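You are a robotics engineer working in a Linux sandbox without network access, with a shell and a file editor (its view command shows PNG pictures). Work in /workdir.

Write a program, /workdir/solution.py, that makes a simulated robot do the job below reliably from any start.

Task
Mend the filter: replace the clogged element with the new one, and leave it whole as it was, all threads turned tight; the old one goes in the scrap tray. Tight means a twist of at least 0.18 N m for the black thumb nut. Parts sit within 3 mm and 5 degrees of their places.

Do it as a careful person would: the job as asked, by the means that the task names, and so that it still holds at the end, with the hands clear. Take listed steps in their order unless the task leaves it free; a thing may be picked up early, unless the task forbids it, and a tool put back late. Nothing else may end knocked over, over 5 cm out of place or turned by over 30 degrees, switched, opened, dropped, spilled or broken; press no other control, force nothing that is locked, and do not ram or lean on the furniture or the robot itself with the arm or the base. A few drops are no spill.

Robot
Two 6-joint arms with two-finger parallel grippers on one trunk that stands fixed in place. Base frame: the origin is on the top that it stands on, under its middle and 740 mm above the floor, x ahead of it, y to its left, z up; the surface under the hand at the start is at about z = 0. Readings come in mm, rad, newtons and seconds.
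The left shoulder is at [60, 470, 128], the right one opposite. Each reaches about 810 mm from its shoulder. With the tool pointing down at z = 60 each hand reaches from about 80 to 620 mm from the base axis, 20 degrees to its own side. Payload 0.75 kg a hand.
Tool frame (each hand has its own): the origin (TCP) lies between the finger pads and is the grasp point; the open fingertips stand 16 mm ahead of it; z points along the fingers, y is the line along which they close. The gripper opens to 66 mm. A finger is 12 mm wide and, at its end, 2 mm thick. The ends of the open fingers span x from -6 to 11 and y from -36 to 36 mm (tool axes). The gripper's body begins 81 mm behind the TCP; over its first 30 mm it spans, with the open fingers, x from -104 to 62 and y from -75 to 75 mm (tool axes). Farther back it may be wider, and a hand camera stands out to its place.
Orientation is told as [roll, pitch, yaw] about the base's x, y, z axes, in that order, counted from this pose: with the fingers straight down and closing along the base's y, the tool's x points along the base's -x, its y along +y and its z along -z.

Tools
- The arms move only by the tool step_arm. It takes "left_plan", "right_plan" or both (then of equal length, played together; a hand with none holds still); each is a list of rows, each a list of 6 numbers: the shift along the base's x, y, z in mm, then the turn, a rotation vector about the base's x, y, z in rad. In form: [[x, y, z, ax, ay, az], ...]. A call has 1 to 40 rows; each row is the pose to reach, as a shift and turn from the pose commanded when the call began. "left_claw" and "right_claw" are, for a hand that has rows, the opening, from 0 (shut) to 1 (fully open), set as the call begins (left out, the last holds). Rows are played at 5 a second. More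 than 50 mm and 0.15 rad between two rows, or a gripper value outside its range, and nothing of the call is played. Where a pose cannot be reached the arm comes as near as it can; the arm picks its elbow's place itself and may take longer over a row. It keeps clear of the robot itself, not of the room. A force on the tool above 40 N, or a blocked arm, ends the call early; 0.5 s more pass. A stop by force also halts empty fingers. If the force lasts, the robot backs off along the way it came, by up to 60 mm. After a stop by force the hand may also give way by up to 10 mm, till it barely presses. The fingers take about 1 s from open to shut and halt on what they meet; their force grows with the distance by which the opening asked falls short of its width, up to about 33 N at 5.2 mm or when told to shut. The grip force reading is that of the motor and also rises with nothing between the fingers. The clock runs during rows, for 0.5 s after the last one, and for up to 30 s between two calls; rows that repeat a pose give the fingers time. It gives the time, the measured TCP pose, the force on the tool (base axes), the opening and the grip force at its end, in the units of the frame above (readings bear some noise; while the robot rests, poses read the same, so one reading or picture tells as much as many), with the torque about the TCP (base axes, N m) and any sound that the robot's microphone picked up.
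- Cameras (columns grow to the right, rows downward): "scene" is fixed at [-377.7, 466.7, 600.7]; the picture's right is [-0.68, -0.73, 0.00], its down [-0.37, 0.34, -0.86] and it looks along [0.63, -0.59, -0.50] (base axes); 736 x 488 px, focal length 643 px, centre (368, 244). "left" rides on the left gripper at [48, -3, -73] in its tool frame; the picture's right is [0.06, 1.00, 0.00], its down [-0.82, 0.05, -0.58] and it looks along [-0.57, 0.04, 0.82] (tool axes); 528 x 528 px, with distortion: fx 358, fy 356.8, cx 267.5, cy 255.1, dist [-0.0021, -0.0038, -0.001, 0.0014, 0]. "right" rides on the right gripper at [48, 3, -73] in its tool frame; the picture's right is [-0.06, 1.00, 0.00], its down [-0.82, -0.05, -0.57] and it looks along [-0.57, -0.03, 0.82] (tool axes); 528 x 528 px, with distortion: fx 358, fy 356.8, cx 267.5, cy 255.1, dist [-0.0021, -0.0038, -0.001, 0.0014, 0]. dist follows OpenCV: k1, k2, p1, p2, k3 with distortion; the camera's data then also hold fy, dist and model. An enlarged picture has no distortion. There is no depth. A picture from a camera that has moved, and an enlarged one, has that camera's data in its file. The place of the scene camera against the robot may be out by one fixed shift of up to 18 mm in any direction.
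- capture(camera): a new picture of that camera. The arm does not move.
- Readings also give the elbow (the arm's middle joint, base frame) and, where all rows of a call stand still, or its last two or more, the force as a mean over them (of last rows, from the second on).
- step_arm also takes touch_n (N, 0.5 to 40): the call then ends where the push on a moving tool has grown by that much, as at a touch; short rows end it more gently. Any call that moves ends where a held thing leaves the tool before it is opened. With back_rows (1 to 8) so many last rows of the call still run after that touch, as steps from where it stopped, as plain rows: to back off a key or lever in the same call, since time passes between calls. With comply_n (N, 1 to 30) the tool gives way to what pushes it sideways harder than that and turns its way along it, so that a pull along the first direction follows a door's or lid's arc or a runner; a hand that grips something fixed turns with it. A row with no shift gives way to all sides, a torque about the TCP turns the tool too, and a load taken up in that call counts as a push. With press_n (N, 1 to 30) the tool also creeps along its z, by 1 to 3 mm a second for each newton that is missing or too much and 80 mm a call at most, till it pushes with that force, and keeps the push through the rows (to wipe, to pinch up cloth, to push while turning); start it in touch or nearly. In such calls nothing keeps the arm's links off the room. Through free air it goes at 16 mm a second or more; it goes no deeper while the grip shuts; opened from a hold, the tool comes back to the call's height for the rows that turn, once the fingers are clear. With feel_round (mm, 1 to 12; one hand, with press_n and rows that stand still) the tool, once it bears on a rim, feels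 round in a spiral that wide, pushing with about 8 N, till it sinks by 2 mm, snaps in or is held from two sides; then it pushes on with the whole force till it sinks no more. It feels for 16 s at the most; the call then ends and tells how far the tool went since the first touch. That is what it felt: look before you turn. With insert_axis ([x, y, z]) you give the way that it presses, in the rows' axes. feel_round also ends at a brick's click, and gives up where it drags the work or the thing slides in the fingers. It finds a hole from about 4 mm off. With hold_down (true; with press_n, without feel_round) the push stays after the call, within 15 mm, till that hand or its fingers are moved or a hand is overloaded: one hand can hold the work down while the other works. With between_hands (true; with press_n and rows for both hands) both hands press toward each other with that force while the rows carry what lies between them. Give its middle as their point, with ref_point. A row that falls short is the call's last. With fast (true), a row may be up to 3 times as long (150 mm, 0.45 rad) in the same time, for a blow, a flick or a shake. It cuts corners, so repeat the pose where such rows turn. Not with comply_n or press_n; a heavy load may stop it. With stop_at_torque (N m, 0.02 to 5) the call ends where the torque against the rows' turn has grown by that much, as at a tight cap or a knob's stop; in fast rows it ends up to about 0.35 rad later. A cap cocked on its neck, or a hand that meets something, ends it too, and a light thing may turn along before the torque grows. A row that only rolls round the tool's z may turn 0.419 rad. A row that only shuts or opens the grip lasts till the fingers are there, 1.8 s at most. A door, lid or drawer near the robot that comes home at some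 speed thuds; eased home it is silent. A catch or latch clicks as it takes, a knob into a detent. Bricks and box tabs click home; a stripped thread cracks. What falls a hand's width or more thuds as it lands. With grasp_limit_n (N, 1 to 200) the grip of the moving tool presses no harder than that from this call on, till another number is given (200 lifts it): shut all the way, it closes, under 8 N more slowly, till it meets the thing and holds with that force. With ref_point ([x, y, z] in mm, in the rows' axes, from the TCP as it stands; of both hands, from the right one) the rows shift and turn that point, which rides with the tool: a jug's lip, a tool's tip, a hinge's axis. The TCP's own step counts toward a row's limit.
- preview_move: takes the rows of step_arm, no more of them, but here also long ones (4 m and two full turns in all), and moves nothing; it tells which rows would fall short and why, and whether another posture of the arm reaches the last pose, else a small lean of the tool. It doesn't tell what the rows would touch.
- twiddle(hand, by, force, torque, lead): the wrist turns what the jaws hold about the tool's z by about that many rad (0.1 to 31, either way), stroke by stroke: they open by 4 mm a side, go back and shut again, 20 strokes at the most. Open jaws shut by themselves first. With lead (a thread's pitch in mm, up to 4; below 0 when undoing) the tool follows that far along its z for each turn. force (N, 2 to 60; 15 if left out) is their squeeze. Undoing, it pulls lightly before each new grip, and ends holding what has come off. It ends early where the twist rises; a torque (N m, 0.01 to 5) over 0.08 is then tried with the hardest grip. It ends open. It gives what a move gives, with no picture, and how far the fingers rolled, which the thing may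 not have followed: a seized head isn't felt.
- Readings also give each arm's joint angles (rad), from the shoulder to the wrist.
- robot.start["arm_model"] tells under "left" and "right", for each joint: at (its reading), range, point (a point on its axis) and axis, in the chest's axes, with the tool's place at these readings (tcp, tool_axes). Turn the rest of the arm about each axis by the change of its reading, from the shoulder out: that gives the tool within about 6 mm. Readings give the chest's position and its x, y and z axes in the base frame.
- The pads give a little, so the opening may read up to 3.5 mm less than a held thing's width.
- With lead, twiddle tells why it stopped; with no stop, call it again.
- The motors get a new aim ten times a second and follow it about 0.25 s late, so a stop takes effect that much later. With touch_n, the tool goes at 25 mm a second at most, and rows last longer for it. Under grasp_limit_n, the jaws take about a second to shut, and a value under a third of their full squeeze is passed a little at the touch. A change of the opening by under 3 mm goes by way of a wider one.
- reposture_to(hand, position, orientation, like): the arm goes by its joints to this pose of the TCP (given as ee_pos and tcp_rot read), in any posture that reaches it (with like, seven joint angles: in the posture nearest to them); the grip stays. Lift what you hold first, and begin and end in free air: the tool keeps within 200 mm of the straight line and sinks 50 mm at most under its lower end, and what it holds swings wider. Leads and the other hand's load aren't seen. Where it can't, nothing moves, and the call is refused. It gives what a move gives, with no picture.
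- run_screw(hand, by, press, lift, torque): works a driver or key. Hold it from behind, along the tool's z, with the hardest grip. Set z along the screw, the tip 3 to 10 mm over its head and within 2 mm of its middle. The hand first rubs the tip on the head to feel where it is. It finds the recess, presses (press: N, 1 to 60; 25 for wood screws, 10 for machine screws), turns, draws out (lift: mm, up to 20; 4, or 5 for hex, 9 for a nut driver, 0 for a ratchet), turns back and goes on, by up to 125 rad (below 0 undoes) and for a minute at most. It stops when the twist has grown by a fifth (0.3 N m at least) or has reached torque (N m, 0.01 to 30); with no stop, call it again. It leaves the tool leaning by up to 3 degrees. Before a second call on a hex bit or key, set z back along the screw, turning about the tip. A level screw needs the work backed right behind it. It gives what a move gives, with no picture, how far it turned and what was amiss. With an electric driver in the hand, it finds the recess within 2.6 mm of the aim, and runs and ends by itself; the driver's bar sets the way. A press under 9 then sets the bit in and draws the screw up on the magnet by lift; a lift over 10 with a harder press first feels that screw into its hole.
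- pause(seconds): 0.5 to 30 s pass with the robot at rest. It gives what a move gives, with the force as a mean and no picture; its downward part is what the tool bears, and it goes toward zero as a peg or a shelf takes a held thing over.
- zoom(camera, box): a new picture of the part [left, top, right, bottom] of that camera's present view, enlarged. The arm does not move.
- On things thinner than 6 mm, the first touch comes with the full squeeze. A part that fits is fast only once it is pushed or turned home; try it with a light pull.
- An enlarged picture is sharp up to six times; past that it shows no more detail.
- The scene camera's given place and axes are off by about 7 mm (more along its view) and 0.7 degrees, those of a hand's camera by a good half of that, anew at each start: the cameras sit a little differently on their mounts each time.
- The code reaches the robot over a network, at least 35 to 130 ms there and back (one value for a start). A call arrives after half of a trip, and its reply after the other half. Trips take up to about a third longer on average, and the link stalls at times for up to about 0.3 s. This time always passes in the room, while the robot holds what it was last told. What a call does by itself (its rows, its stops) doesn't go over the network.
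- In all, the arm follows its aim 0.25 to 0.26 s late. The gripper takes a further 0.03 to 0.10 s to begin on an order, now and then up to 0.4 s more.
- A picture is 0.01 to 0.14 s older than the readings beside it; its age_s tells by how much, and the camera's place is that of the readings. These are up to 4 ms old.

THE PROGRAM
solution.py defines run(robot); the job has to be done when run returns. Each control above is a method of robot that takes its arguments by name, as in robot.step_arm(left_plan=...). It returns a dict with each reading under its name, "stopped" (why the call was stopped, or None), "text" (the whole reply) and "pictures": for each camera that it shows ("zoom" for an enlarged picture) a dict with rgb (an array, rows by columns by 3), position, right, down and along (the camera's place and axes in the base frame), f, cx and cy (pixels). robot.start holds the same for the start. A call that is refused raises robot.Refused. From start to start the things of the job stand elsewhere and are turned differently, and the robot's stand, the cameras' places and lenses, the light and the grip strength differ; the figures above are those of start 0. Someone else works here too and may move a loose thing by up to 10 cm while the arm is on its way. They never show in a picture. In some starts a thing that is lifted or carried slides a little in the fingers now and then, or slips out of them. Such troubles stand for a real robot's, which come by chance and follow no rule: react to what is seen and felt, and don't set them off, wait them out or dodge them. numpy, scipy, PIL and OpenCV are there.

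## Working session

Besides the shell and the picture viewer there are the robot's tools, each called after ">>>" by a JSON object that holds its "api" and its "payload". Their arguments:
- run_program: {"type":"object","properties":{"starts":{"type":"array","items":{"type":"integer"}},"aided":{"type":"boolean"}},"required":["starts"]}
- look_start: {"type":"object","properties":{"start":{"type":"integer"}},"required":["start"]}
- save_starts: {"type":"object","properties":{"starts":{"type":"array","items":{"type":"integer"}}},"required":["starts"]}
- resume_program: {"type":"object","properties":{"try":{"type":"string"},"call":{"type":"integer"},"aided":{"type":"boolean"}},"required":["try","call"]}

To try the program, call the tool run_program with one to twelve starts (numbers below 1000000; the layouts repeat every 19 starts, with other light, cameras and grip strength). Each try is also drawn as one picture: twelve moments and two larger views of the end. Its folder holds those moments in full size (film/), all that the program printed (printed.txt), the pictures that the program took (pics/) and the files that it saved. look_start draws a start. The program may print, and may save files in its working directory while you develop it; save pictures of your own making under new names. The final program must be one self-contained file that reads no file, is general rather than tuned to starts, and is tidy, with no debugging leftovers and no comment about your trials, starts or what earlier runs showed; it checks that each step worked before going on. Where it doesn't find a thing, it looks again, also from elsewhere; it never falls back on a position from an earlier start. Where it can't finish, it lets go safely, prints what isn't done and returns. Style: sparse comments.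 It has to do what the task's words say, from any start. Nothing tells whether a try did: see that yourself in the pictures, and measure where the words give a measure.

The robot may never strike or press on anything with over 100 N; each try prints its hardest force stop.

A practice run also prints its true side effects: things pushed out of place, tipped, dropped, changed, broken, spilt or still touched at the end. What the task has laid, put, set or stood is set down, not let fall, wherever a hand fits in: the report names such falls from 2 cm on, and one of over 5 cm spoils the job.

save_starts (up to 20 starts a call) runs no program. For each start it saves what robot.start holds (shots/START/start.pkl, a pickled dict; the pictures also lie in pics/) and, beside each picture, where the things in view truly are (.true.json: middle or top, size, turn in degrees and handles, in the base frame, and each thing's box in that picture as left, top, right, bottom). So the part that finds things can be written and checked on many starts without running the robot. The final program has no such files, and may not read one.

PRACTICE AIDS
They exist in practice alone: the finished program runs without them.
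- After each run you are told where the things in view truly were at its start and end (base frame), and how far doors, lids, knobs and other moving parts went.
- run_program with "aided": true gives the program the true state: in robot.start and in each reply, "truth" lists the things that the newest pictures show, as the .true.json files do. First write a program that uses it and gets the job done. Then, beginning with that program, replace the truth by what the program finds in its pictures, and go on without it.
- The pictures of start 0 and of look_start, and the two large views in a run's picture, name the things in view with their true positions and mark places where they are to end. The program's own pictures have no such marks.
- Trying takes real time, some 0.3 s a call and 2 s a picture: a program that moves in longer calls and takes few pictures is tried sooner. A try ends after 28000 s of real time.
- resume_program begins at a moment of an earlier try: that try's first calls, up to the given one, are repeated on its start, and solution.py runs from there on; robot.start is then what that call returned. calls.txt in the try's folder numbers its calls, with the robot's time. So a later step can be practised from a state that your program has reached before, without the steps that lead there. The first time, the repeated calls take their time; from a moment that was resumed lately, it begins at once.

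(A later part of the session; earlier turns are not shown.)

View /workdir/pics/m.png

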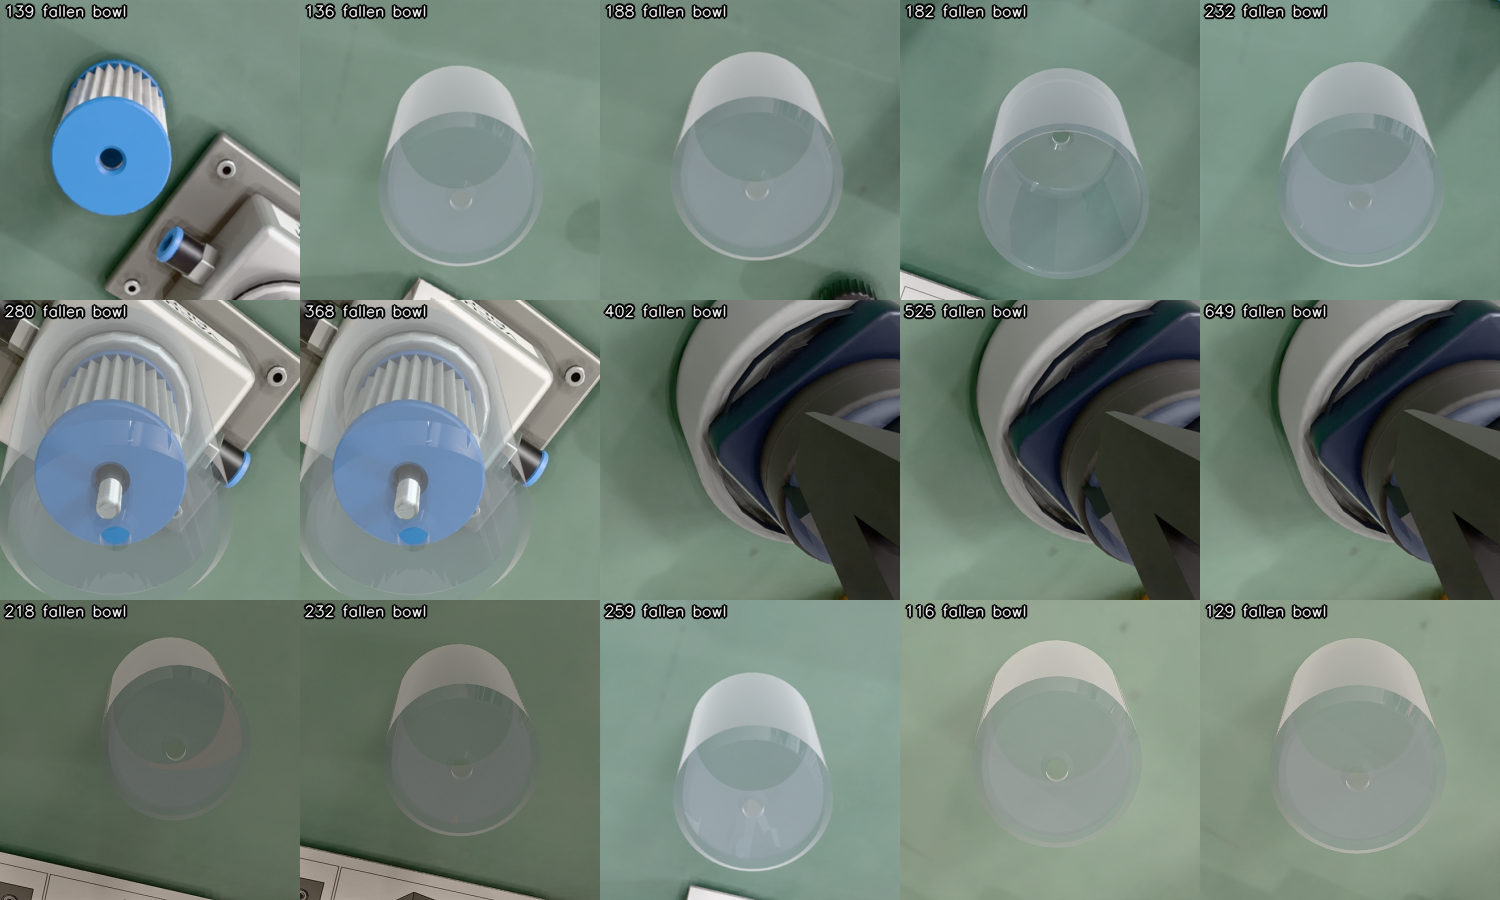

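```bash
cd /workdir && grep -h "make out \(thumb\|new\|clogged\)" runs/0[3-5]*/log.txt | cut -c1-140; grep -h "make out bowl" runs/0[3-5]*/log.txt | awk '{print}' | grep -v "10.0\] " | cut -c1-130 | head -30; grep -c "" /dev/null; sed -n '/^def locate_fallen/,/^def find_mount/p' src/a_vision.py
```

```text
[161] !  make out new element [306.5 -89.7 28.7] [-0.0 0.0 10.0] 0.91 0.06 T[306 -98  28] tilt 0 yaw 20.0
[215] !  make out new element [277.7 -54.2 21.2] [9.6 2.9 -0.1] 0.62 0.61 T[279 -61  20] tilt 90 yaw 105.0
[218] !  make out new element [278.7 -54.5 19.3] [9.6 2.9 -0.2] 0.61 0.61 T[279 -61  20] tilt 90 yaw 105.0
[241] !  make out new element [296.5 -53.6 20.9] [-0.2 10.0 -0.2] 0.62 0.61 T[297 -61  20] tilt 90 yaw -180.0
[244] !  make out new element [298.1 -55.1 19.7] [-0.3 10.0 -0.2] 0.60 0.60 T[297 -61  20] tilt 90 yaw -180.0
[268] !  make out new element [293.0 -51.3 20.6] [-0.2 10.0 -0.2] 0.61 0.60 T[294 -59  19] tilt 90 yaw -180.0
[271] !  make out new element [294.3 -53.2 18.5] [-0.3 10.0 -0.2] 0.61 0.61 T[294 -59  19] tilt 90 yaw -180.0
[288] !  make out new element [294.7 -52.8 20.1] [-0.1 10.0 -0.2] 0.61 0.60 T[295 -61  19] tilt 90 yaw 179.0
[291] !  make out new element [296.3 -54.5 18.7] [-0.2 10.0 -0.2] 0.60 0.60 T[295 -61  19] tilt 90 yaw 179.0
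[308] !  make out new element [295.3 -51.2 19.9] [-0.3 10.0 -0.2] 0.62 0.61 T[296 -59  19] tilt 90 yaw -180.0
[311] !  make out new element [296.3 -50.8 19.0] [0.3 -10.0 -0.2] 0.61 0.61 T[296 -59  19] tilt 90 yaw -180.0
[139] !  make out new element [277.6 -54.3 21.2] [9.6 2.7 -0.1] 0.62  T[279 -62  20] tilt 90 yaw 104.0
[167] !  make out new element [424.0 -370.4 24.1] [10.0 0.3 -0.1] 0.62 0.56 T[ 422 -373   20] tilt 90 yaw 90.0
[138] !  make out new element [278.0 -47.3 21.4] [9.8 2.2 -0.1] 0.62  T[279 -55  20] tilt 90 yaw 101.0
[165] !  make out new element [434.2 -410.7 23.6] [10.0 0.3 -0.1] 0.62 0.61 T[ 432 -413   19] tilt 90 yaw 90.0
[191] !  make out new element [433.8 -405.3 31.5] [-0.0 0.0 10.0] 0.86 0.06 
[271] !  make out clogged element [138.5 103.4 15.3] [-9.4 3.4 0.1] 0.59 0.11 T[137  86  20] tilt 90 yaw -110.0
[299] !  make out clogged element [275.6 223.6 17.4] [-7.1 7.0 0.2] 0.69 0.20 T[283 208  24] tilt 90 yaw -135.0
[143] !  make out thumb nut   T[ 366 -145   10] tilt 0 yaw -113.0
[146] !  make out thumb nut [371.9 -130.1 14.7] [0.1 0.0 10.0] 0.58 0.38 T[ 366 -145   10] tilt 0 yaw -113.0
[176] !  make out thumb nut [346.4 -66.1 13.0] [0.1 0.0 10.0] 0.59 0.46 T[343 -80  10] tilt 0 yaw 90.0
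[201] !  make out thumb nut [493.6 -171.0 18.4] [0.0 0.1 -10.0] 0.01  T[ 419 -348   10] tilt 0 yaw 90.0
[204] !  make out thumb nut [430.5 -339.0 19.3] [0.1 -0.1 10.0] 0.60 0.44 T[ 419 -348   10] tilt 0 yaw 90.0
[215] !  make out thumb nut [430.4 -338.3 19.6] [0.1 -0.1 10.0] 0.62 0.46 T[ 419 -348   10] tilt 0 yaw 90.0
[226] !  make out thumb nut [430.5 -338.5 19.2] [0.1 -0.1 10.0] 0.61 0.47 T[ 419 -348   10] tilt 0 yaw 90.0
[237] !  make out thumb nut [431.0 -338.2 18.7] [0.1 -0.1 10.0] 0.62 0.46 T[ 419 -348   10] tilt 0 yaw 90.0
[254] !  make out thumb nut [430.7 -338.7 19.0] [0.1 -0.1 10.0] 0.63 0.45 T[ 419 -348   10] tilt 0 yaw 90.0
[123] !  make out thumb nut [106.7 -99.6 18.9] [0.0 0.2 10.0] 0.53 0.43 T[ 111 -119   10] tilt 0 yaw -141.0
[156] !  make out thumb nut [111.2 -99.6 28.0] [-6.7 -7.4 0.7] 0.66 0.40 T[ 117 -118   15] tilt 90 yaw -44.0
[182] !  make out thumb nut [108.5 -146.9 20.7] [10.0 0.6 -0.2] 0.83 0.43 T[ 110 -169   15] tilt 90 yaw 90.0
[208] !  make out thumb nut [115.3 -99.3 22.9] [0.2 -0.2 -10.0] 0.63 0.48 T[ 120 -118   10] tilt 180 yaw -104.0
[226] !  make out thumb nut [118.5 -90.2 22.0] [0.2 -0.3 -10.0] 0.63 0.42 T[ 123 -108   10] tilt 180 yaw -95.0
[246] !  make out thumb nut   T[ 122 -102   10] tilt 180 yaw -95.0
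[249] !  make out thumb nut [119.4 -82.7 17.6] [-0.0 -0.2 -10.0] 0.45 0.44 T[ 122 -102   10] tilt 180 yaw -95.0
[252] !  make out thumb nut [278.1 -153.5 21.2] [9.4 -3.5 -0.3] 0.02  T[ 122 -102   10] tilt 180 yaw -95.0
[255] !  make out thumb nut [232.8 -177.4 17.2] [6.5 7.6 -0.3] 0.17 0.14 T[ 122 -102   10] tilt 180 yaw -95.0
[258] !  make out thumb nut [416.4 -102.5 5.1] [-9.2 3.8 0.2] 0.08 0.05 T[ 122 -102   10] tilt 180 yaw -95.0
[261] !  make out thumb nut [180.7 -39.3 8.1] [10.0 -0.2 0.3] 0.18 0.16 T[ 122 -102   10] tilt 180 yaw -95.0
[264] !  make out thumb nut [166.0 43.1 10.1] [-1.1 -9.9 0.0] 0.14 0.13 T[ 122 -102   10] tilt 180 yaw -95.0
[267] !  make out thumb nut [220.7 -30.0 2.2] [9.8 2.1 0.1] 0.21 0.17 T[ 122 -102   10] tilt 180 yaw -95.0
[272] !  make out thumb nut [255.1 -184.8 12.4] [8.2 -5.7 -0.8] 0.08 0.08 T[ 122 -102   10] tilt 180 yaw -95.0
[275] !  make out thumb nut   T[ 122 -102   10] tilt 180 yaw -95.0
[278] !  make out thumb nut   T[ 122 -102   10] tilt 180 yaw -95.0
[281] !  make out thumb nut   T[ 122 -102   10] tilt 180 yaw -95.0
[284] !  make out thumb nut [420.0 -124.8 25.9] [-1.6 9.8 0.9] 0.19 0.08 T[ 122 -102   10] tilt 180 yaw -95.0
[287] !  make out thumb nut [259.9 7.2 4.5] [9.6 2.9 -0.6] 0.05 0.03 T[ 122 -102   10] tilt 180 yaw -95.0
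[292] !  make out thumb nut   T[ 122 -102   10] tilt 180 yaw -95.0
[295] !  make out thumb nut [345.5 -248.6 20.1] [4.2 -9.0 -0.4] 0.03 0.02 T[ 122 -102   10] tilt 180 yaw -95.0
[298] !  make out thumb nut [243.1 -178.0 -5.7] [7.2 -6.9 -0.1] 0.21 0.12 T[ 122 -102   10] tilt 180 yaw -95.0
[301] !  make out thumb nut [222.4 61.0 -1.0] [9.8 1.3 -1.3] 0.23 0.19 T[ 122 -102   10] tilt 180 yaw -95.0
[304] !  make out thumb nut [218.9 -27.7 -5.6] [-10.0 -0.1 -0.8] 0.32 0.23 T[ 122 -102   10] tilt 180 yaw -95.0
[307] !  make out thumb nut [217.6 60.4 -0.9] [10.0 1.0 -0.2] 0.19 0.15 T[ 122 -102   10] tilt 180 yaw -95.0
[313] !  make out thumb nut   T[ 122 -102   10] tilt 180 yaw -95.0
[316] !  make out thumb nut   T[ 122 -102   10] tilt 180 yaw -95.0
[319] !  make out thumb nut   T[ 122 -102   10] tilt 180 yaw -95.0
[324] !  make out thumb nut   T[ 122 -102   10] tilt 180 yaw -95.0
[327] !  make out thumb nut   T[ 122 -102   10] tilt 180 yaw -95.0
[330] !  make out thumb nut [229.6 33.8 7.5] [5.2 8.6 0.4] 0.15 0.08 T[ 122 -102   10] tilt 180 yaw -95.0
[333] !  make out thumb nut [241.5 -161.2 15.9] [-6.9 -7.2 0.6] 0.09 0.07 T[ 122 -102   10] tilt 180 yaw -95.0
[336] !  make out thumb nut [173.6 -28.5 17.3] [0.6 -10.0 0.1] 0.21 0.12 T[ 122 -102   10] tilt 180 yaw -95.0
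[341] !  make out thumb nut   T[ 122 -102   10] tilt 180 yaw -95.0
[344] !  make out thumb nut [236.6 -156.6 19.9] [9.5 3.1 -0.2] 0.04 0.04 T[ 122 -102   10] tilt 180 yaw -95.0
[347] !  make out thumb nut [334.8 -172.0 8.5] [8.3 5.5 -0.0] 0.01  T[ 122 -102   10] tilt 180 yaw -95.0
[352] !  make out thumb nut   T[ 122 -102   10] tilt 180 yaw -95.0
[355] !  make out thumb nut   T[ 122 -102   10] tilt 180 yaw -95.0
[358] !  make out thumb nut [425.4 -37.9 12.7] [8.4 5.4 -0.2] 0.06 0.04 T[ 122 -102   10] tilt 180 yaw -95.0
[361] !  make out thumb nut [208.9 -144.3 21.3] [2.3 9.7 -0.2] 0.06 0.05 T[ 122 -102   10] tilt 180 yaw -95.0
[364] !  make out thumb nut   T[ 122 -102   10] tilt 180 yaw -95.0
[367] !  make out thumb nut [117.8 -83.5 19.8] [0.1 -0.1 -10.0] 0.56 0.44 T[ 122 -102   10] tilt 180 yaw -95.0
[384] !  make out thumb nut   T[ 122 -101   10] tilt 180 yaw -89.0
[387] !  make out thumb nut   T[ 122 -101   10] tilt 180 yaw -89.0
[390] !  make out thumb nut [116.7 -82.6 20.8] [0.2 -0.1 -10.0] 0.67 0.46 T[ 122 -101   10] tilt 180 yaw -89.0
[209] !  make out thumb nut [115.6 -99.0 22.3] [0.2 -0.1 -10.0] 0.60 0.45 
[239] !  make out thumb nut [409.3 -325.4 24.5] [5.0 8.7 0.2] 0.78 0.32 T[ 397 -336   15] tilt 90 yaw -30.0
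[267] !  make out thumb nut [111.3 -105.5 19.1] [0.1 0.1 10.0] 0.54 0.34 T[ 115 -126   10] tilt 0 yaw -133.0
[136] !  make out bowl [237.8 -361.7 30.3] [0.8 -10.0 0.3] 0.47 0.45 T[ 234 -367   29] tilt 90 yaw 3.0
[142] !  make out bowl [356.1 -243.5 29.1] [-2.6 -9.6 -0.7] 0.62 0.41 T[ 234 -367   29] tilt 90 yaw 3.0
[153] !  make out bowl [374.6 -249.3 24.3] [-2.4 -9.7 -0.5] 0.59 0.44 T[ 234 -367   29] tilt 90 yaw 3.0
[156] !  make out bowl [420.6 -410.2 29.6] [-8.7 -5.0 0.0] 0.18 0.10 T[ 234 -367   29] tilt 90 yaw 3.0
[171] !  make out bowl [357.1 -179.7 25.1] [5.0 8.6 0.7] 0.44 0.41 T[ 234 -367   29] tilt 90 yaw 3.0
[174] !  make out bowl   T[ 234 -367   29] tilt 90 yaw 3.0
[183] !  make out bowl [267.8 -129.6 28.6] [-8.7 5.0 0.0] 0.55 0.39 T[ 234 -367   29] tilt 90 yaw 3.0
[186] !  make out bowl [382.6 -184.0 32.7] [4.6 8.9 0.4] 0.42 0.39 T[ 234 -367   29] tilt 90 yaw 3.0
[189] !  make out bowl   T[ 234 -367   29] tilt 90 yaw 3.0
[198] !  make out bowl [285.2 -144.8 28.6] [-2.8 -9.6 -0.6] 0.49 0.39 T[ 234 -367   29] tilt 90 yaw 3.0
[201] !  make out bowl   T[ 234 -367   29] tilt 90 yaw 3.0
[210] !  make out bowl [295.6 -143.7 32.7] [-9.1 4.0 -0.7] 0.49 0.40 T[ 234 -367   29] tilt 90 yaw 3.0
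[213] !  make out bowl   T[ 234 -367   29] tilt 90 yaw 3.0
[222] !  make out bowl [289.5 -146.6 22.7] [-3.9 -9.2 0.3] 0.39 0.39 T[ 234 -367   29] tilt 90 yaw 3.0
[225] !  make out bowl   T[ 234 -367   29] tilt 90 yaw 3.0
[234] !  make out bowl [299.1 -151.0 28.7] [-4.1 -9.1 -0.2] 0.42 0.30 T[ 234 -367   29] tilt 90 yaw 3.0
[237] !  make out bowl   T[ 234 -367   29] tilt 90 yaw 3.0
[246] !  make out bowl   T[ 234 -367   29] tilt 90 yaw 3.0
[255] !  make out bowl [299.9 -133.6 30.3] [-9.2 3.9 -0.7] 0.47 0.43 T[ 234 -367   29] tilt 90 yaw 3.0
[258] !  make out bowl   T[ 234 -367   29] tilt 90 yaw 3.0
[267] !  make out bowl [299.4 -133.9 32.0] [-9.2 3.9 -0.7] 0.47 0.38 T[ 234 -367   29] tilt 90 yaw 3.0
[270] !  make out bowl   T[ 234 -367   29] tilt 90 yaw 3.0
[185] !  make out bowl [456.0 -271.1 41.7] [-2.3 -9.7 -0.4] 0.16 0.10 T[ 641 -367   29] tilt 89 yaw -90.0
[189] !  make out bowl [364.1 -242.0 23.3] [-2.4 -9.7 -0.1] 0.29 0.25 T[ 641 -367   29] tilt 89 yaw -90.0
[194] !  make out bowl [143.3 -82.9 28.9] [-10.0 -0.3 0.5] 0.27 0.26 T[ 641 -367   29] tilt 89 yaw -90.0
[197] !  make out bowl [141.3 -28.9 27.8] [-10.0 -0.1 -0.2] 0.20 0.19 T[ 641 -367   29] tilt 89 yaw -90.0
[200] !  make out bowl [229.1 -179.1 32.3] [1.7 9.8 0.2] 0.05  T[ 641 -367   29] tilt 89 yaw -90.0
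[203] !  make out bowl [372.9 -182.5 40.3] [-2.4 -9.7 0.1] 0.07 0.07 T[ 641 -367   29] tilt 89 yaw -90.0
[210] !  make out bowl [138.3 -83.4 37.4] [-10.0 -0.3 -0.9] 0.36 0.26 T[ 641 -367   29] tilt 89 yaw -90.0
[213] !  make out bowl [129.8 -39.1 32.8] [-0.3 10.0 0.2] 0.15 0.11 T[ 641 -367   29] tilt 89 yaw -90.0
0
def locate_fallen(view, part, middle, slack):
    """Poses in which a part may rest near a place, be it upright, on its side or on its head, with their scores."""
    span, sideways = np.arange(-slack, slack + 1, 2), heading(np.arange(24) * np.pi / 24)
    floor, fits = flat(middle) + lattice(span, span, [-6, 0, 6])[..., None, :], []
    rests = [(UP[None], part.height, STANDING), (sideways, part.width, LYING)]
    if part.inverted_edges:
        rests += [(-sideways, part.width, LYING), (-UP[None], part.height, STANDING)]
    for axes, height, sigma in rests:
        shape = part.resting(axes[0])
        poses = locate(view, shape, floor + (UP * height + axes * part.height) / 2, axes, 2.0, sigma)
        for top, axis, _ in poses[:1]:
            depths = np.arange(-6, 7, 2)[:, None] * unit(top - view.position)
            poses += locate(view, shape, level_grid(top, 2, 1.0)[..., None, :] + depths, axis, 1.0, sigma)
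        fits += [(top, axis, share * likeness(view, shape.figure, top, axis, 1.2, 16))
                 for top, axis, share in poses if colour_agrees(view, shape, top)]
    return sorted(fits, key=lambda fit: -fit[2])


def find_mount(view, opening):
```

```bash
cd /workdir && wc -l src/*.py && cat dev/mk.sh dev/final.sh && grep -n "def " src/*.py
```

```text
  411 src/a_vision.py
  288 src/b_arm.py
  819 src/c_job.py
 1518 total
#!/bin/bash
# builds a development solution.py from the hooks, the source and any further parts (which may define main)
cd /workdir; cat dev/hooks.py src/a_vision.py src/b_arm.py src/c_job.py | sed 's/^def run(robot):/def main(robot):/' > solution.py
cat /dev/null "$@" >> solution.py
cat >> solution.py <<'EOF2'

def run(robot):
    try: main(Proxy(robot))
    finally: dump()
EOF2
#!/bin/bash
cd /workdir; cat src/a_vision.py src/b_arm.py src/c_job.py | grep -v '#D$' > solution.py; python3 -m py_compile solution.py; wc -l solution.py
src/a_vision.py:47:    def middle(self):
src/a_vision.py:50:    def upright(self):
src/a_vision.py:53:    def lying(self):
src/a_vision.py:56:    def resting(self, axis):
src/a_vision.py:63:    def extent(self, top, axis):
src/a_vision.py:98:def turn(vector):
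src/a_vision.py:102:def turn_of(matrix):
src/a_vision.py:106:def norm(v):
src/a_vision.py:110:def unit(v):
src/a_vision.py:114:def dot(a, b):
src/a_vision.py:118:def flat(v):
src/a_vision.py:122:def heading(angle):
src/a_vision.py:126:def pointing_down(yaw, lean=0.0):
src/a_vision.py:130:def onto(a, b):
src/a_vision.py:136:def lattice(*ranges):
src/a_vision.py:140:def level_grid(centre, half, step):
src/a_vision.py:145:def best_motion(points, normals, gaps, pivot, sigma, scale, gone=0.0):
src/a_vision.py:157:    def __init__(self, picture, position=None, axes=None, hand=None):
src/a_vision.py:165:    def moved(self, shift, rotation, pivot):
src/a_vision.py:166:        def carry(point):
src/a_vision.py:171:    def project(self, points):
src/a_vision.py:180:    def pixel_size(self, point):
src/a_vision.py:183:    def shows(self, points):
src/a_vision.py:195:    def colours(self, points, blur=0.7):
src/a_vision.py:201:    def contrast(self, shade, points, outward, span):
src/a_vision.py:207:    def edges(self, shade, points, outward, reach):
src/a_vision.py:221:def measure(shade, colours):
src/a_vision.py:225:def is_mat(colours):
src/a_vision.py:229:def is_tray(colours):
src/a_vision.py:233:def outline(eye, top, axis, radius, start, end, stretches, count):
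src/a_vision.py:260:def trace(view, edges, top, axis, reach, faint=0.15):
src/a_vision.py:274:def refine(view, edges, top, axis, sigma):
src/a_vision.py:285:def likeness(view, figure, tops, axes, span, count=8):
src/a_vision.py:296:def best_poses(view, figure, tops, axes, step, count):
src/a_vision.py:309:def locate(view, part, tops, axes, step, sigma=STANDING):
src/a_vision.py:315:def colour_agrees(view, part, top):
src/a_vision.py:321:def locate_fallen(view, part, middle, slack):
src/a_vision.py:339:def find_mount(view, opening):
src/a_vision.py:360:def screw_spots(view, centre, half):
src/a_vision.py:380:def match_screws(spots, screws, slack, swing):
src/a_vision.py:399:def line_up(eye, pairs, pivot, sigma, scale):
src/b_arm.py:6:    def __init__(self, robot):
src/b_arm.py:9:    def step(self, **arguments):
src/b_arm.py:14:    def picture(self, camera, box=None):
src/b_arm.py:26:    def __init__(self, rig, side):
src/b_arm.py:39:    def read(self, name):
src/b_arm.py:42:    def chain(self, q):
src/b_arm.py:53:    def solve(self, position, rotation, q):
src/b_arm.py:66:    def posture(self, position, rotation, spare_roll=-np.inf):
src/b_arm.py:77:    def reaches(self, position, rotation, lift):
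src/b_arm.py:80:    def within_reach(self, position, rotation):
src/b_arm.py:89:    def bearing(self, position):
src/b_arm.py:92:    def joints(self):
src/b_arm.py:101:    def pose(self):
src/b_arm.py:104:    def correct(self, shift, rotation, pivot):
src/b_arm.py:112:    def lag(self, q):
src/b_arm.py:117:    def take_aim(self):
src/b_arm.py:128:    def follow(self, path, claw=None, **options):
src/b_arm.py:156:    def go(self, position, rotation=None, pace=25.0, **options):
src/b_arm.py:173:    def rise(self, height, **options):
src/b_arm.py:177:    def settle(self, position, rotation, tolerance=0.5, height=1.5, point=np.zeros(3), tries=8):
src/b_arm.py:201:    def roll_to(self, angle, pace=0.4, **options):
src/b_arm.py:207:    def feel_round(self):
src/b_arm.py:212:    def twist(self):
src/b_arm.py:216:    def claw(self, opening, **options):
src/b_arm.py:220:    def hold(self, part, up=UP):
src/b_arm.py:227:    def held(self):
src/b_arm.py:232:    def foot_height(self):
src/b_arm.py:235:    def unload(self):
src/b_arm.py:240:    def pose_for(self, foot, rotation):
src/b_arm.py:245:    def measure_load(self):
src/b_arm.py:262:    def camera(self, position, rotation):
src/b_arm.py:266:    def look(self, points=None, margin=4.0):
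src/b_arm.py:280:    def measure_mount(self):
src/c_job.py:3:def hand_points():
src/c_job.py:16:    def __init__(self):
src/c_job.py:20:    def note(self, view):
src/c_job.py:25:    def at(self, values, point):
src/c_job.py:28:    def distance(self, point):
src/c_job.py:31:    def room(self):
src/c_job.py:34:    def relief(self):
src/c_job.py:40:    def lumps(self, view, part):
src/c_job.py:64:    def __init__(self, robot):
src/c_job.py:73:    def heights(self, spare=None):
src/c_job.py:92:    def crowding(self, position, rotation, heights):
src/c_job.py:101:    def best_rotation(self, arm, poses, lift, spare=None):
src/c_job.py:105:        def cost(pose):
src/c_job.py:118:    def yaws(self):
src/c_job.py:121:    def safe_level(self, arm, start, end):
src/c_job.py:129:    def travel(self, arm, position, rotation, **options):
src/c_job.py:141:    def rest(self, arm):
src/c_job.py:144:    def lookouts(self, arm):
src/c_job.py:154:    def look_down(self, arm, place, height):
src/c_job.py:163:    def screws(self):
src/c_job.py:166:    def on_seat(self, part):
src/c_job.py:169:    def sight_filter(self, arm, mark, slack, swing, least):
src/c_job.py:197:    def fix_filter(self, arm, height):
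src/c_job.py:210:    def find_filter(self, arm):
src/c_job.py:224:    def take_bearings(self, arm, mark=None):
src/c_job.py:232:    def face_filter(self, arm, part, height):
src/c_job.py:241:    def square_up(self, arm, mark):
src/c_job.py:253:    def pinpoint(self, arm, part, slack, more_edges=()):
src/c_job.py:267:    def see_on_rod(self, arm, part):
src/c_job.py:279:    def see_hanging(self, arm, bowl):
src/c_job.py:290:    def spy(self, view, part, near, half, least):
src/c_job.py:301:    def see_on_table(self, arm, part, near):
src/c_job.py:309:    def find_standing(self, arm, part):
src/c_job.py:316:    def make_out(self, arm, part, middle, slack=20):
src/c_job.py:330:    def find_fallen(self, arm, part):
src/c_job.py:342:    def find(self, arm, part):
src/c_job.py:354:    def grip_position(self, part, rotation):
src/c_job.py:360:    def grip_rotation(self, arm, part):
src/c_job.py:365:    def pick(self, arm, part):
src/c_job.py:379:    def grasp(self, arm, part, up=UP):
src/c_job.py:386:    def lift(self, arm):
src/c_job.py:394:    def release(self, arm):
src/c_job.py:400:    def setting_poses(self, arm, foot):
src/c_job.py:403:    def carry(self, arm, foot, poses=None):
src/c_job.py:409:    def set_down(self, arm, foot, rotation):
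src/c_job.py:425:    def free_spots(self, arm, part):
src/c_job.py:441:    def park(self, arm):
src/c_job.py:445:    def let_go(self, arm):
src/c_job.py:459:    def clear_poses(self, arm, poses, leeway, spare=None):
src/c_job.py:465:    def fallen_grips(self, part, leans):
src/c_job.py:473:    def tipping_grips(self, arm, part, leeway):
src/c_job.py:477:    def pick_fallen(self, arm, part):
src/c_job.py:494:    def turn_up(self, arm, part):
src/c_job.py:512:    def spy_tray(self, arm, view):
src/c_job.py:533:    def find_tray(self, arm):
src/c_job.py:539:    def put_in_tray(self, arm):
src/c_job.py:549:    def scrap(self, arm, part):
src/c_job.py:554:    def scrapped(self, arm, part):
src/c_job.py:560:    def check_grip(self, arm):
src/c_job.py:565:    def line_up_load(self, arm, mouth, roll=None):
src/c_job.py:590:    def put_on(self, arm, part):
src/c_job.py:608:    def seated(self, _, part):
src/c_job.py:611:    def held_by_thread(self, arm):
src/c_job.py:621:    def start_thread(self, arm):
src/c_job.py:642:    def reach_nut(self, arm):
src/c_job.py:649:    def regrip_nut(self, arm, roll):
src/c_job.py:660:    def undo_nut(self, arm):
src/c_job.py:675:    def turn_home(self, arm):
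src/c_job.py:688:    def tighten_nut(self, arm):
src/c_job.py:701:    def screw_on(self, arm, nut):
src/c_job.py:709:    def take(self, arm, part):
src/c_job.py:718:    def take_off(self, arm, part):
src/c_job.py:724:    def prepare(self):
src/c_job.py:737:    def bring(self, arm, part, move, arrived):
src/c_job.py:748:    def remove(self, part):
src/c_job.py:751:    def hand_over(self):
src/c_job.py:757:    def discard(self):
src/c_job.py:763:    def fit(self, part):
src/c_job.py:766:    def fasten(self):
src/c_job.py:772:    def persist(self, step):
src/c_job.py:788:    def give_up(self):
src/c_job.py:801:def run(robot):
```

```bash
cd /workdir && cat src/a_vision.py
```

```text
"""Replaces the clogged element of the vacuum filter. Lengths are in mm, angles in rad."""
import contextlib
import itertools
from dataclasses import dataclass, field, replace

import cv2
import numpy as np
from scipy import ndimage
from scipy.spatial import Delaunay
from scipy.spatial.transform import Rotation

UP = np.array([0.0, 0.0, 1.0])
DOWN = np.diag([-1.0, 1.0, -1.0])
SCREWS = np.array([[x, y, 11.0] for x in (-35, 35) for y in (-50, 50)])
ROD_TIP = 123.4
PITCH = 1.0
STANDING = (2, 2, 2, 0.01, 0.01, 0.01)
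ASLANT = (2, 2, 2, 0.03, 0.03, 0.03)
LYING = (2, 2, 2, 0.02, 0.02, 0.08)
SHADES = {"dark": (-0.8, -0.8, -0.8), "blue": (-1.5, -1.5, 3), "pale": (3, -6, 3), "clear": (5, -10, 5),
          "orange": (1.5, -1.5, 0)}


@dataclass(eq=False)
class Part:
    """A round part. Its pose is the middle of its top and the axis that points out of the top.

    Its figure serves to find it and its edges to measure it; other edges show when it lies or stands on its head.
    Each entry is a cylinder: radius, depths of its two ends, the stretches of its outline that show, and the shade
    by which the inside stands out.
    """
    name: str
    width: float
    height: float
    seat: float
    grip_depth: float
    figure: tuple
    edges: tuple
    lying_edges: tuple
    inverted_edges: tuple = ()
    bright_caps: bool = None
    fitted: bool = True
    fell: bool = False
    top: np.ndarray = None
    axis: np.ndarray = field(default_factory=UP.copy)

    def middle(self):
        return self.top - self.axis * self.height / 2

    def upright(self):
        return self.axis[2] > 0.9

    def lying(self):
        return abs(self.axis[2]) < 0.5

    def resting(self, axis):
        """The part as it looks with its axis so."""
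        if axis[2] > 0.9:
            return self
        edges = self.inverted_edges if axis[2] < -0.5 else self.lying_edges
        return replace(self, edges=edges, figure=[edge for edge in edges if edge[-1] != "any"], bright_caps=None)

    def extent(self, top, axis):
        ring = heading(np.arange(8) * np.pi / 4) @ onto(UP, axis).T * self.width * 0.55
        return np.vstack([top + ring, top - axis * self.height + ring])


CAP = (19.85, 0.5, 3.6, "upper lower", "blue")
NEW_ELEMENT = Part("new element", width=39.0, height=56.0, seat=107.0, grip_depth=17.0,
                   figure=(CAP, (19.5, 0.5, 56.0, "upper lower sides", "pale")),
                   edges=(CAP, (19.85, 3.6, 55.6, "lower", "blue"),
                          (5.1, 0.0, 0.0, "ring", "any"), (4.1, 1.0, 1.0, "ring", "any")),
                   lying_edges=(CAP, (19.85, 52.4, 55.6, "upper lower", "blue"), (19.2, 4.0, 52.0, "sides", "any")),
                   bright_caps=True, fitted=False)
OLD_ELEMENT = replace(NEW_ELEMENT, name="clogged element", grip_depth=12.0, bright_caps=False, fitted=True, figure=(CAP,))
BOWL = Part("bowl", width=57.0, height=72.0, seat=116.0, grip_depth=17.0,
            figure=((28.0, 2.5, 72.0, "upper lower sides", "clear"),),
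            edges=((25.5, 0.0, 0.0, "ring", "any"), (29.0, 4.0, 4.0, "ring", "any"), (3.75, 0.0, 0.0, "ring", "any"),
                   (26.3, 8.0, 8.0, "upper", "any"), (28.95, 4.0, 72.0, "lower", "any"), (28.6, 4.0, 72.0, "sides", "any")),
            lying_edges=((28.9, 4.0, 72.0, "lower sides", "clear"), (25.5, 0.0, 0.0, "upper", "clear"),
                         (28.9, 68.0, 72.0, "sides", "any"), (29.0, 4.0, 4.0, "upper", "any")),
            inverted_edges=((28.9, 4.0, 72.0, "upper lower sides", "clear"), (26.5, 72.0, 72.0, "ring", "any"),
                            (3.75, 0.0, 0.0, "ring", "any"), (3.75, 4.0, 4.0, "ring", "any")))
CAP_IN_BOWL = ((19.85, 9.5, 9.5, "ring", "any"),) * 2
NUT = Part("thumb nut", width=29.0, height=19.0, seat=135.0, grip_depth=0.0,
           figure=((14.5, 0.9, 12.0, "upper lower", "dark"), (14.5, 0.9, 12.0, "upper lower", "pale")),
           edges=((15.0, 0.9, 13.0, "upper", "dark"), (14.75, 0.9, 13.0, "lower", "any"),
                  (3.4, 0.6, 0.6, "ring", "any"), (4.05, 0.0, 0.0, "ring", "any")),
           lying_edges=((14.8, 0.5, 13.0, "upper lower sides", "dark"), (7.0, 15.0, 19.0, "lower sides", "dark")),
           inverted_edges=((14.8, 0.9, 13.0, "upper lower", "dark"),
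                           (7.0, 18.5, 18.5, "ring", "any"), (6.4, 19.0, 19.0, "ring", "any"), (3.4, 18.4, 18.4, "ring", "any")))


class Trouble(Exception):
    pass


def turn(vector):
    return Rotation.from_rotvec(vector).as_matrix()


def turn_of(matrix):
    return Rotation.from_matrix(matrix).as_rotvec()


def norm(v):
    return np.linalg.norm(v, axis=-1)


def unit(v):
    return v / np.maximum(norm(v), 1e-9)[..., None]


def dot(a, b):
    return (a * b).sum(-1)


def flat(v):
    return v * [1, 1, 0]


def heading(angle):
    return np.stack([np.cos(angle), np.sin(angle), np.zeros_like(angle)], -1)


def pointing_down(yaw, lean=0.0):
    return turn(UP * yaw) @ turn([0, -lean, 0]) @ DOWN


def onto(a, b):
    """The least rotation that takes the direction a to b."""
    across = np.cross(a, b)
    return turn(unit(across) * np.arctan2(norm(across), a @ b))


def lattice(*ranges):
    return np.stack(np.meshgrid(*ranges, indexing="ij"), -1)


def level_grid(centre, half, step):
    a = np.arange(-half, half + step / 2, step)
    return centre + lattice(a, a, [0.0])[:, :, 0]


def best_motion(points, normals, gaps, pivot, sigma, scale, gone=0.0):
    """The shift and turn about the pivot that move points by the gaps along their normals, heedless of strays."""
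    rows, x = np.c_[normals, np.cross(points - pivot, normals)] * sigma, np.zeros(6)
    for width in (8, 4, 2, 1, 1, 1):
        weight = 1 / ((width * scale) ** 2 + (rows @ x - gaps) ** 2)
        x = np.linalg.solve(rows.T @ (rows * weight[:, None]) + np.eye(6), rows.T @ (weight * gaps) - gone / sigma)
    return x * sigma


class View:
    """A picture with its camera, and the pose and opening of the fingers that stand in it."""

    def __init__(self, picture, position=None, axes=None, hand=None):
        self.picture, self.hand = picture, hand
        self.position = np.array(picture["position"], float) if position is None else position
        self.axes = np.c_[picture["right"], picture["down"], picture["along"]] if axes is None else axes
        self.focal = np.array([picture["f"], picture.get("fy", picture["f"])])
        self.centre = np.array([picture["cx"], picture["cy"]])
        self.size = np.array(picture["rgb"].shape[1::-1])

    def moved(self, shift, rotation, pivot):
        def carry(point):
            return pivot + shift + rotation @ (point - pivot)
        hand = self.hand and (carry(self.hand[0]), rotation @ self.hand[1], self.hand[2])
        return View(self.picture, carry(self.position), rotation @ self.axes, hand)

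    def project(self, points):
        local = (points - self.position) @ self.axes
        x, y = (local[..., i] / np.maximum(local[..., 2], 1.0) for i in (0, 1))
        k1, k2, p1, p2 = self.picture.get("dist", np.zeros(4))[:4]
        r = np.minimum(x * x + y * y, 2.0)
        gain = 1 + r * (k1 + r * k2)
        return self.centre + self.focal * np.stack([x * gain + 2 * p1 * x * y + p2 * (r + 2 * x * x),
                                                    y * gain + 2 * p2 * x * y + p1 * (r + 2 * y * y)], -1)

    def pixel_size(self, point):
        return max((point - self.position) @ self.axes[:, 2], 1.0) / self.focal[0]

    def shows(self, points):
        pixels = self.project(points)
        seen = np.all((pixels > 2) & (pixels < self.size - 2), -1)
        if self.hand:
            tcp, rotation, opening = self.hand
            eye, ray = (self.position - tcp) @ rotation, (points - self.position) @ rotation
            for x in (12, -4):
                way = (x - eye[0]) / np.minimum(ray[..., 0], -1e-3)
                hit = eye + ray * way[..., None]
                seen &= (way > 1) | (hit[..., 2] > 18) | (abs(hit[..., 1]) < opening / 2 - 1.5)
        return seen

    def colours(self, points, blur=0.7):
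        pixels = (self.project(points) - 0.5).reshape(-1, 2).T[::-1]
        image = cv2.GaussianBlur(self.picture["rgb"].astype(np.float32), (0, 0), blur)
        values = [ndimage.map_coordinates(image[..., i], pixels, order=1, mode="nearest") for i in range(3)]
        return np.stack(values, -1).reshape(points.shape)

    def contrast(self, shade, points, outward, span):
        """How much the shade falls across each point of an outline; about 1 at a plain edge."""
        blur = np.clip(0.3 * span / self.pixel_size(points.reshape(-1, 3).mean(0)), 0.7, 6)
        pair = self.colours(np.stack([points - span * outward, points + span * outward]), blur)
        return measure(shade, pair[0] - pair[1]) / (pair.mean((0, -1)) + 15)

    def edges(self, shade, points, outward, reach):
        """How far out from each point of an outline the picture's edge lies, and how strong it is."""
        pixel = self.pixel_size(points.mean(0))
        step = max(reach / 16, pixel / 2)
        offsets = np.arange(-21, 22) * step
        profile = self.colours(points[:, None] + offsets[:, None] * outward[:, None], max(0.7, step / pixel))
        slope = measure(shade, -6 * ndimage.gaussian_filter1d(profile, 1.2, order=1, axis=1))
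        slope /= profile.mean((1, 2))[:, None] + 15
        near = np.maximum(1 - 0.6 * (offsets / reach) ** 2, 0)
        best = (np.sqrt(np.maximum(slope, 0)) * near)[:, 1:-1].argmax(1) + 1
        a, b, c = (slope[np.arange(len(best)), best + i] for i in (-1, 0, 1))
        return offsets[best] + step * np.clip(0.5 * (a - c) / np.minimum(a - 2 * b + c, -1e-9), -1, 1), b


def measure(shade, colours):
    return 6 * norm(colours) if shade == "any" else colours @ np.array(SHADES[shade], np.float32)


def is_mat(colours):
    return measure("pale", colours) < -0.9 * (colours.mean(-1) + 15)


def is_tray(colours):
    return measure("orange", colours) > 0.6 * (colours.mean(-1) + 15)


def outline(eye, top, axis, radius, start, end, stretches, count):
    """Points on the outline of cylinders as seen from the eye, and the outward directions there."""
    top, axis = top[..., None, :], axis[..., None, :]
    height = dot(eye - top, axis)
    radial = eye - top - height[..., None] * axis
    front, side = unit(radial), unit(np.cross(axis, radial))
    graze = np.arccos(np.minimum(radius / np.maximum(norm(radial), 1e-6), 1))
    t = (np.arange(count) + 0.5) / count * 2 - 1
    near, far = t * graze, np.pi + t * (np.pi - graze)
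    points, outward = [], []
    for stretch in stretches.split():
        angle, depth = {"upper": (np.where(height > -start, far, near), start),
                        "lower": (np.where(height < -end, far, near), end),
                        "sides": (np.sign(t) * graze, (start + abs(t) * (end - start))[:, None]),
                        "ring": (np.pi * t + 0 * graze, start)}[stretch]
        spoke = np.cos(angle)[..., None] * front + np.sin(angle)[..., None] * side
        point = top - depth * axis + radius * spoke
        normal = spoke
        if stretch != "sides":
            normal = unit(np.cross(np.cross(axis, spoke), point - eye))
            away = spoke if stretch == "ring" else spoke + axis * (1e-3 if stretch == "upper" else -1e-3)
            normal = normal * np.sign(dot(normal, away))[..., None]
        points.append(point)
        outward.append(normal)
    return np.concatenate(points, -2), np.concatenate(outward, -2)


def trace(view, edges, top, axis, reach, faint=0.15):
    """The edges that the picture shows near a part's pose: points, normals, gaps, and how many were looked for."""
    found, wanted = [], 0
    for radius, start, end, stretches, shade in edges:
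        points, outward = outline(view.position, top, axis, radius, start, end, stretches, 36)
        gaps, strength = view.edges(shade, points, outward, min(reach, radius / 2))
        spread = norm(np.gradient(view.project(points), axis=0)) > 0.3
        seen = view.shows(points) & view.shows(points + outward) & spread
        found.append(np.c_[points, outward, gaps][seen & (strength > faint)])
        wanted += seen.sum()
    found = np.vstack(found)
    return found[:, :3], found[:, 3:6], found[:, 6], wanted


def refine(view, edges, top, axis, sigma):
    """Fits a part's pose to the picture; also gives the share of its edges that agree."""
    gone, fine = np.zeros(6), 0.12 + 0.3 * view.pixel_size(top)
    for reach in np.geomspace(3.0, 4 * fine, 4):
        points, normals, gaps, _ = trace(view, edges, top, axis, reach)
        motion = best_motion(points, normals, gaps, top, np.array(sigma, float), max(fine, reach / 8), gone)
        top, axis, gone = top + motion[:3], turn(motion[3:]) @ axis, gone + motion
    _, _, gaps, wanted = trace(view, edges, top, axis, 8 * fine, 0.25)
    return top, axis, np.sum(abs(gaps) < 2 * fine + 0.1) / max(wanted, 60)


def likeness(view, figure, tops, axes, span, count=8):
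    """How well a figure stands out at each of many poses, up to 1."""
    scores = []
    for *cylinder, shade in figure:
        points, outward = outline(view.position, tops, axes, *cylinder, count)
        seen = view.shows(points)
        score = np.clip(view.contrast(shade, points, outward, span), -0.5, 1)
        scores.append((score * seen).sum(-1) / np.maximum(seen.sum(-1), 0.8 * seen.shape[-1]))
    return np.mean(scores, 0)


def best_poses(view, figure, tops, axes, step, count):
    """Those of the given poses at which a figure stands out most, well apart and best first, with their scores."""
    tops, axes = (a.reshape(-1, 3) for a in np.broadcast_arrays(tops, axes))
    score, seen, found = np.zeros(len(tops)), view.shows(tops), []
    if seen.any():
        score[seen] = likeness(view, figure, tops[seen], axes[seen], *((0.6, 16) if step <= 1 else (0.9 * step, 8)))
    while len(found) < count and score.max() > 0.2:
        best = score.argmax()
        found.append((tops[best], axes[best], score[best]))
        score[norm(tops - tops[best]) + 40 * norm(axes - axes[best]) < 4 * step] = 0
    return found


def locate(view, part, tops, axes, step, sigma=STANDING):
    """Poses near the given ones where the part may be: top, axis and share of agreeing edges; best first."""
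    poses = best_poses(view, part.edges if step <= 1 else part.figure, tops, axes, step, 5)
    return sorted((refine(view, part.edges, top, axis, sigma) for top, axis, _ in poses), key=lambda fit: -fit[2])


def colour_agrees(view, part, top):
    """Tells the new element from the clogged one by its cap, seen from above."""
    red, _, blue = np.median(view.colours(top + 13 * heading(np.arange(7))), 0)
    return part.bright_caps in (None, blue - red > 85)


def locate_fallen(view, part, middle, slack):
    """Poses in which a part may rest near a place, be it upright, on its side or on its head, with their scores."""
    span, sideways = np.arange(-slack, slack + 1, 2), heading(np.arange(24) * np.pi / 24)
    floor, fits = flat(middle) + lattice(span, span, [-6, 0, 6])[..., None, :], []
    rests = [(UP[None], part.height, STANDING), (sideways, part.width, LYING)]
    if part.inverted_edges:
        rests += [(-sideways, part.width, LYING), (-UP[None], part.height, STANDING)]
    for axes, height, sigma in rests:
        shape = part.resting(axes[0])
        poses = locate(view, shape, floor + (UP * height + axes * part.height) / 2, axes, 2.0, sigma)
        for top, axis, _ in poses[:1]:
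            depths = np.arange(-6, 7, 2)[:, None] * unit(top - view.position)
            poses += locate(view, shape, level_grid(top, 2, 1.0)[..., None, :] + depths, axis, 1.0, sigma)
        fits += [(top, axis, share * likeness(view, shape.figure, top, axis, 1.2, 16))
                 for top, axis, share in poses if colour_agrees(view, shape, top)]
    return sorted(fits, key=lambda fit: -fit[2])


def find_mount(view, opening):
    """How far a hand camera (view in tool axes) truly sits from its given place, told by the open fingers."""
    y, points, outward = opening / 2, [], []
    for side in ([1, -1, 1], [1, 1, 1]):
        for a, b, count in (([7.95, y, 16], [-0.35, y, 16], 10), ([-1.6, y, 14.5], [-5.35, y, -8], 16),
                            ([13.35, y + 5.3, -2], [9.35, y + 0.55, 14.5], 16)):
            line = np.linspace(a, b, count) * side
            points.append(line)
            outward.append(unit(np.cross(line - view.position, line[-1] - line[0])) * side[1])
    points, outward = np.vstack(points), np.vstack(outward)
    span = np.arange(-12, 12.1, 1.0)
    shifts = lattice(span, span, np.arange(-16, 17, 2)).reshape(-1, 3)
    mount = shifts[np.clip(view.contrast("dark", points - shifts[:, None], outward, 0.8), -0.5, 0.5).mean(1).argmax()]
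    for reach in (1.4, 0.9, 0.6):
        gaps, strength = view.edges("dark", points - mount, outward, reach)
        good = strength > 0.15
        mount = mount - best_motion(points[good], outward[good], gaps[good], 0.0,
                                    np.array([4, 4, 5, 1e-6, 1e-6, 1e-6]), 0.12, np.r_[-mount, 0, 0, 0])[:3]
    return mount, np.mean(good & (abs(gaps) < 0.3))


def screw_spots(view, centre, half):
    """Places on the level of the plate's screws that look like a bright ring round a dark hole, and how much so."""
    step = 0.25
    grid = level_grid(flat(centre) + UP * SCREWS[0, 2], half, step)
    grey = view.colours(grid, 0.5).mean(2)
    r = np.hypot(*np.mgrid[-14:15, -14:15]) * step
    window = ((r < 3.3) / np.sum(r < 3.3)).astype(np.float32)
    ring = np.interp(r, [1.5, 2.4], [0, 1]).astype(np.float32)
    ring -= (ring * window).sum()
    ring /= np.sqrt((ring ** 2 * window).sum())
    spread = cv2.filter2D(grey ** 2, -1, window) - cv2.filter2D(grey, -1, window) ** 2
    match = cv2.filter2D(grey, -1, ring * window) / np.sqrt(np.maximum(spread, 0) + 9)
    peaks = np.argwhere(((match == ndimage.maximum_filter(match, 9)) & (match > 0.78))[1:-1, 1:-1]) + 1
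    spots = []
    for i, j in peaks[np.argsort(-match[tuple(peaks.T)])[:14]]:
        fine = [0.5 * (a - c) / min(a - 2 * b + c, -1e-9) for a, b, c in (match[i - 1:i + 2, j], match[i, j - 1:j + 2])]
        spots.append([*(grid[i, j, :2] + step * np.array(fine)), match[i, j]])
    return np.array(spots).reshape(-1, 3)


def match_screws(spots, screws, slack, swing):
    """Pairs of a screw and the spot where it shows, for the pattern shifted and turned within the given bounds."""
    seen, model = spots[:, 0] + 1j * spots[:, 1], screws[:, 0] + 1j * screws[:, 1]
    best, pairs = 0.0, []
    for (i, j), (a, b) in itertools.product(itertools.permutations(range(len(seen)), 2),
                                            itertools.combinations(range(4), 2)):
        spin = (seen[j] - seen[i]) / (model[b] - model[a])
        placed = (model - model[a]) * spin + seen[i]
        shift = abs(placed.mean() - model.mean())
        if abs(abs(spin) - 1) > 0.12 or abs(np.angle(spin)) > swing or shift > slack:
            continue
        gaps = abs(placed[:, None] - seen)
        hits = [(k, gaps[k].argmin()) for k in range(4) if gaps[k].min() < min(5, slack)]
        score = sum(spots[n, 2] for _, n in hits) - shift / 100
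        if score > best:
            best, pairs = score, [(screws[k], np.r_[spots[n, :2], screws[k, 2]]) for k, n in hits]
    return pairs


def line_up(eye, pairs, pivot, sigma, scale):
    """The shift and turn about the pivot that put each pair's first point on the line of sight to its second."""
    model, seen = (np.array(points) for points in zip(*pairs))
    rays = unit(seen - eye)
    across = unit(np.cross(rays, [1.0, 0, 0]))
    normals = np.vstack([across, np.cross(rays, across)])
    shift, rotation = np.zeros(3), np.eye(3)
    for width in (30, 10, 3, 1, 1):
        points = np.tile((model - pivot) @ rotation.T + pivot + shift, (2, 1))
        gaps = dot(eye - points, normals)
        motion = best_motion(points, normals, gaps, pivot + shift, sigma, width * scale, np.r_[shift, turn_of(rotation)])
        shift, rotation = shift + motion[:3], turn(motion[3:]) @ rotation
    return shift, rotation, abs(gaps).max()
```

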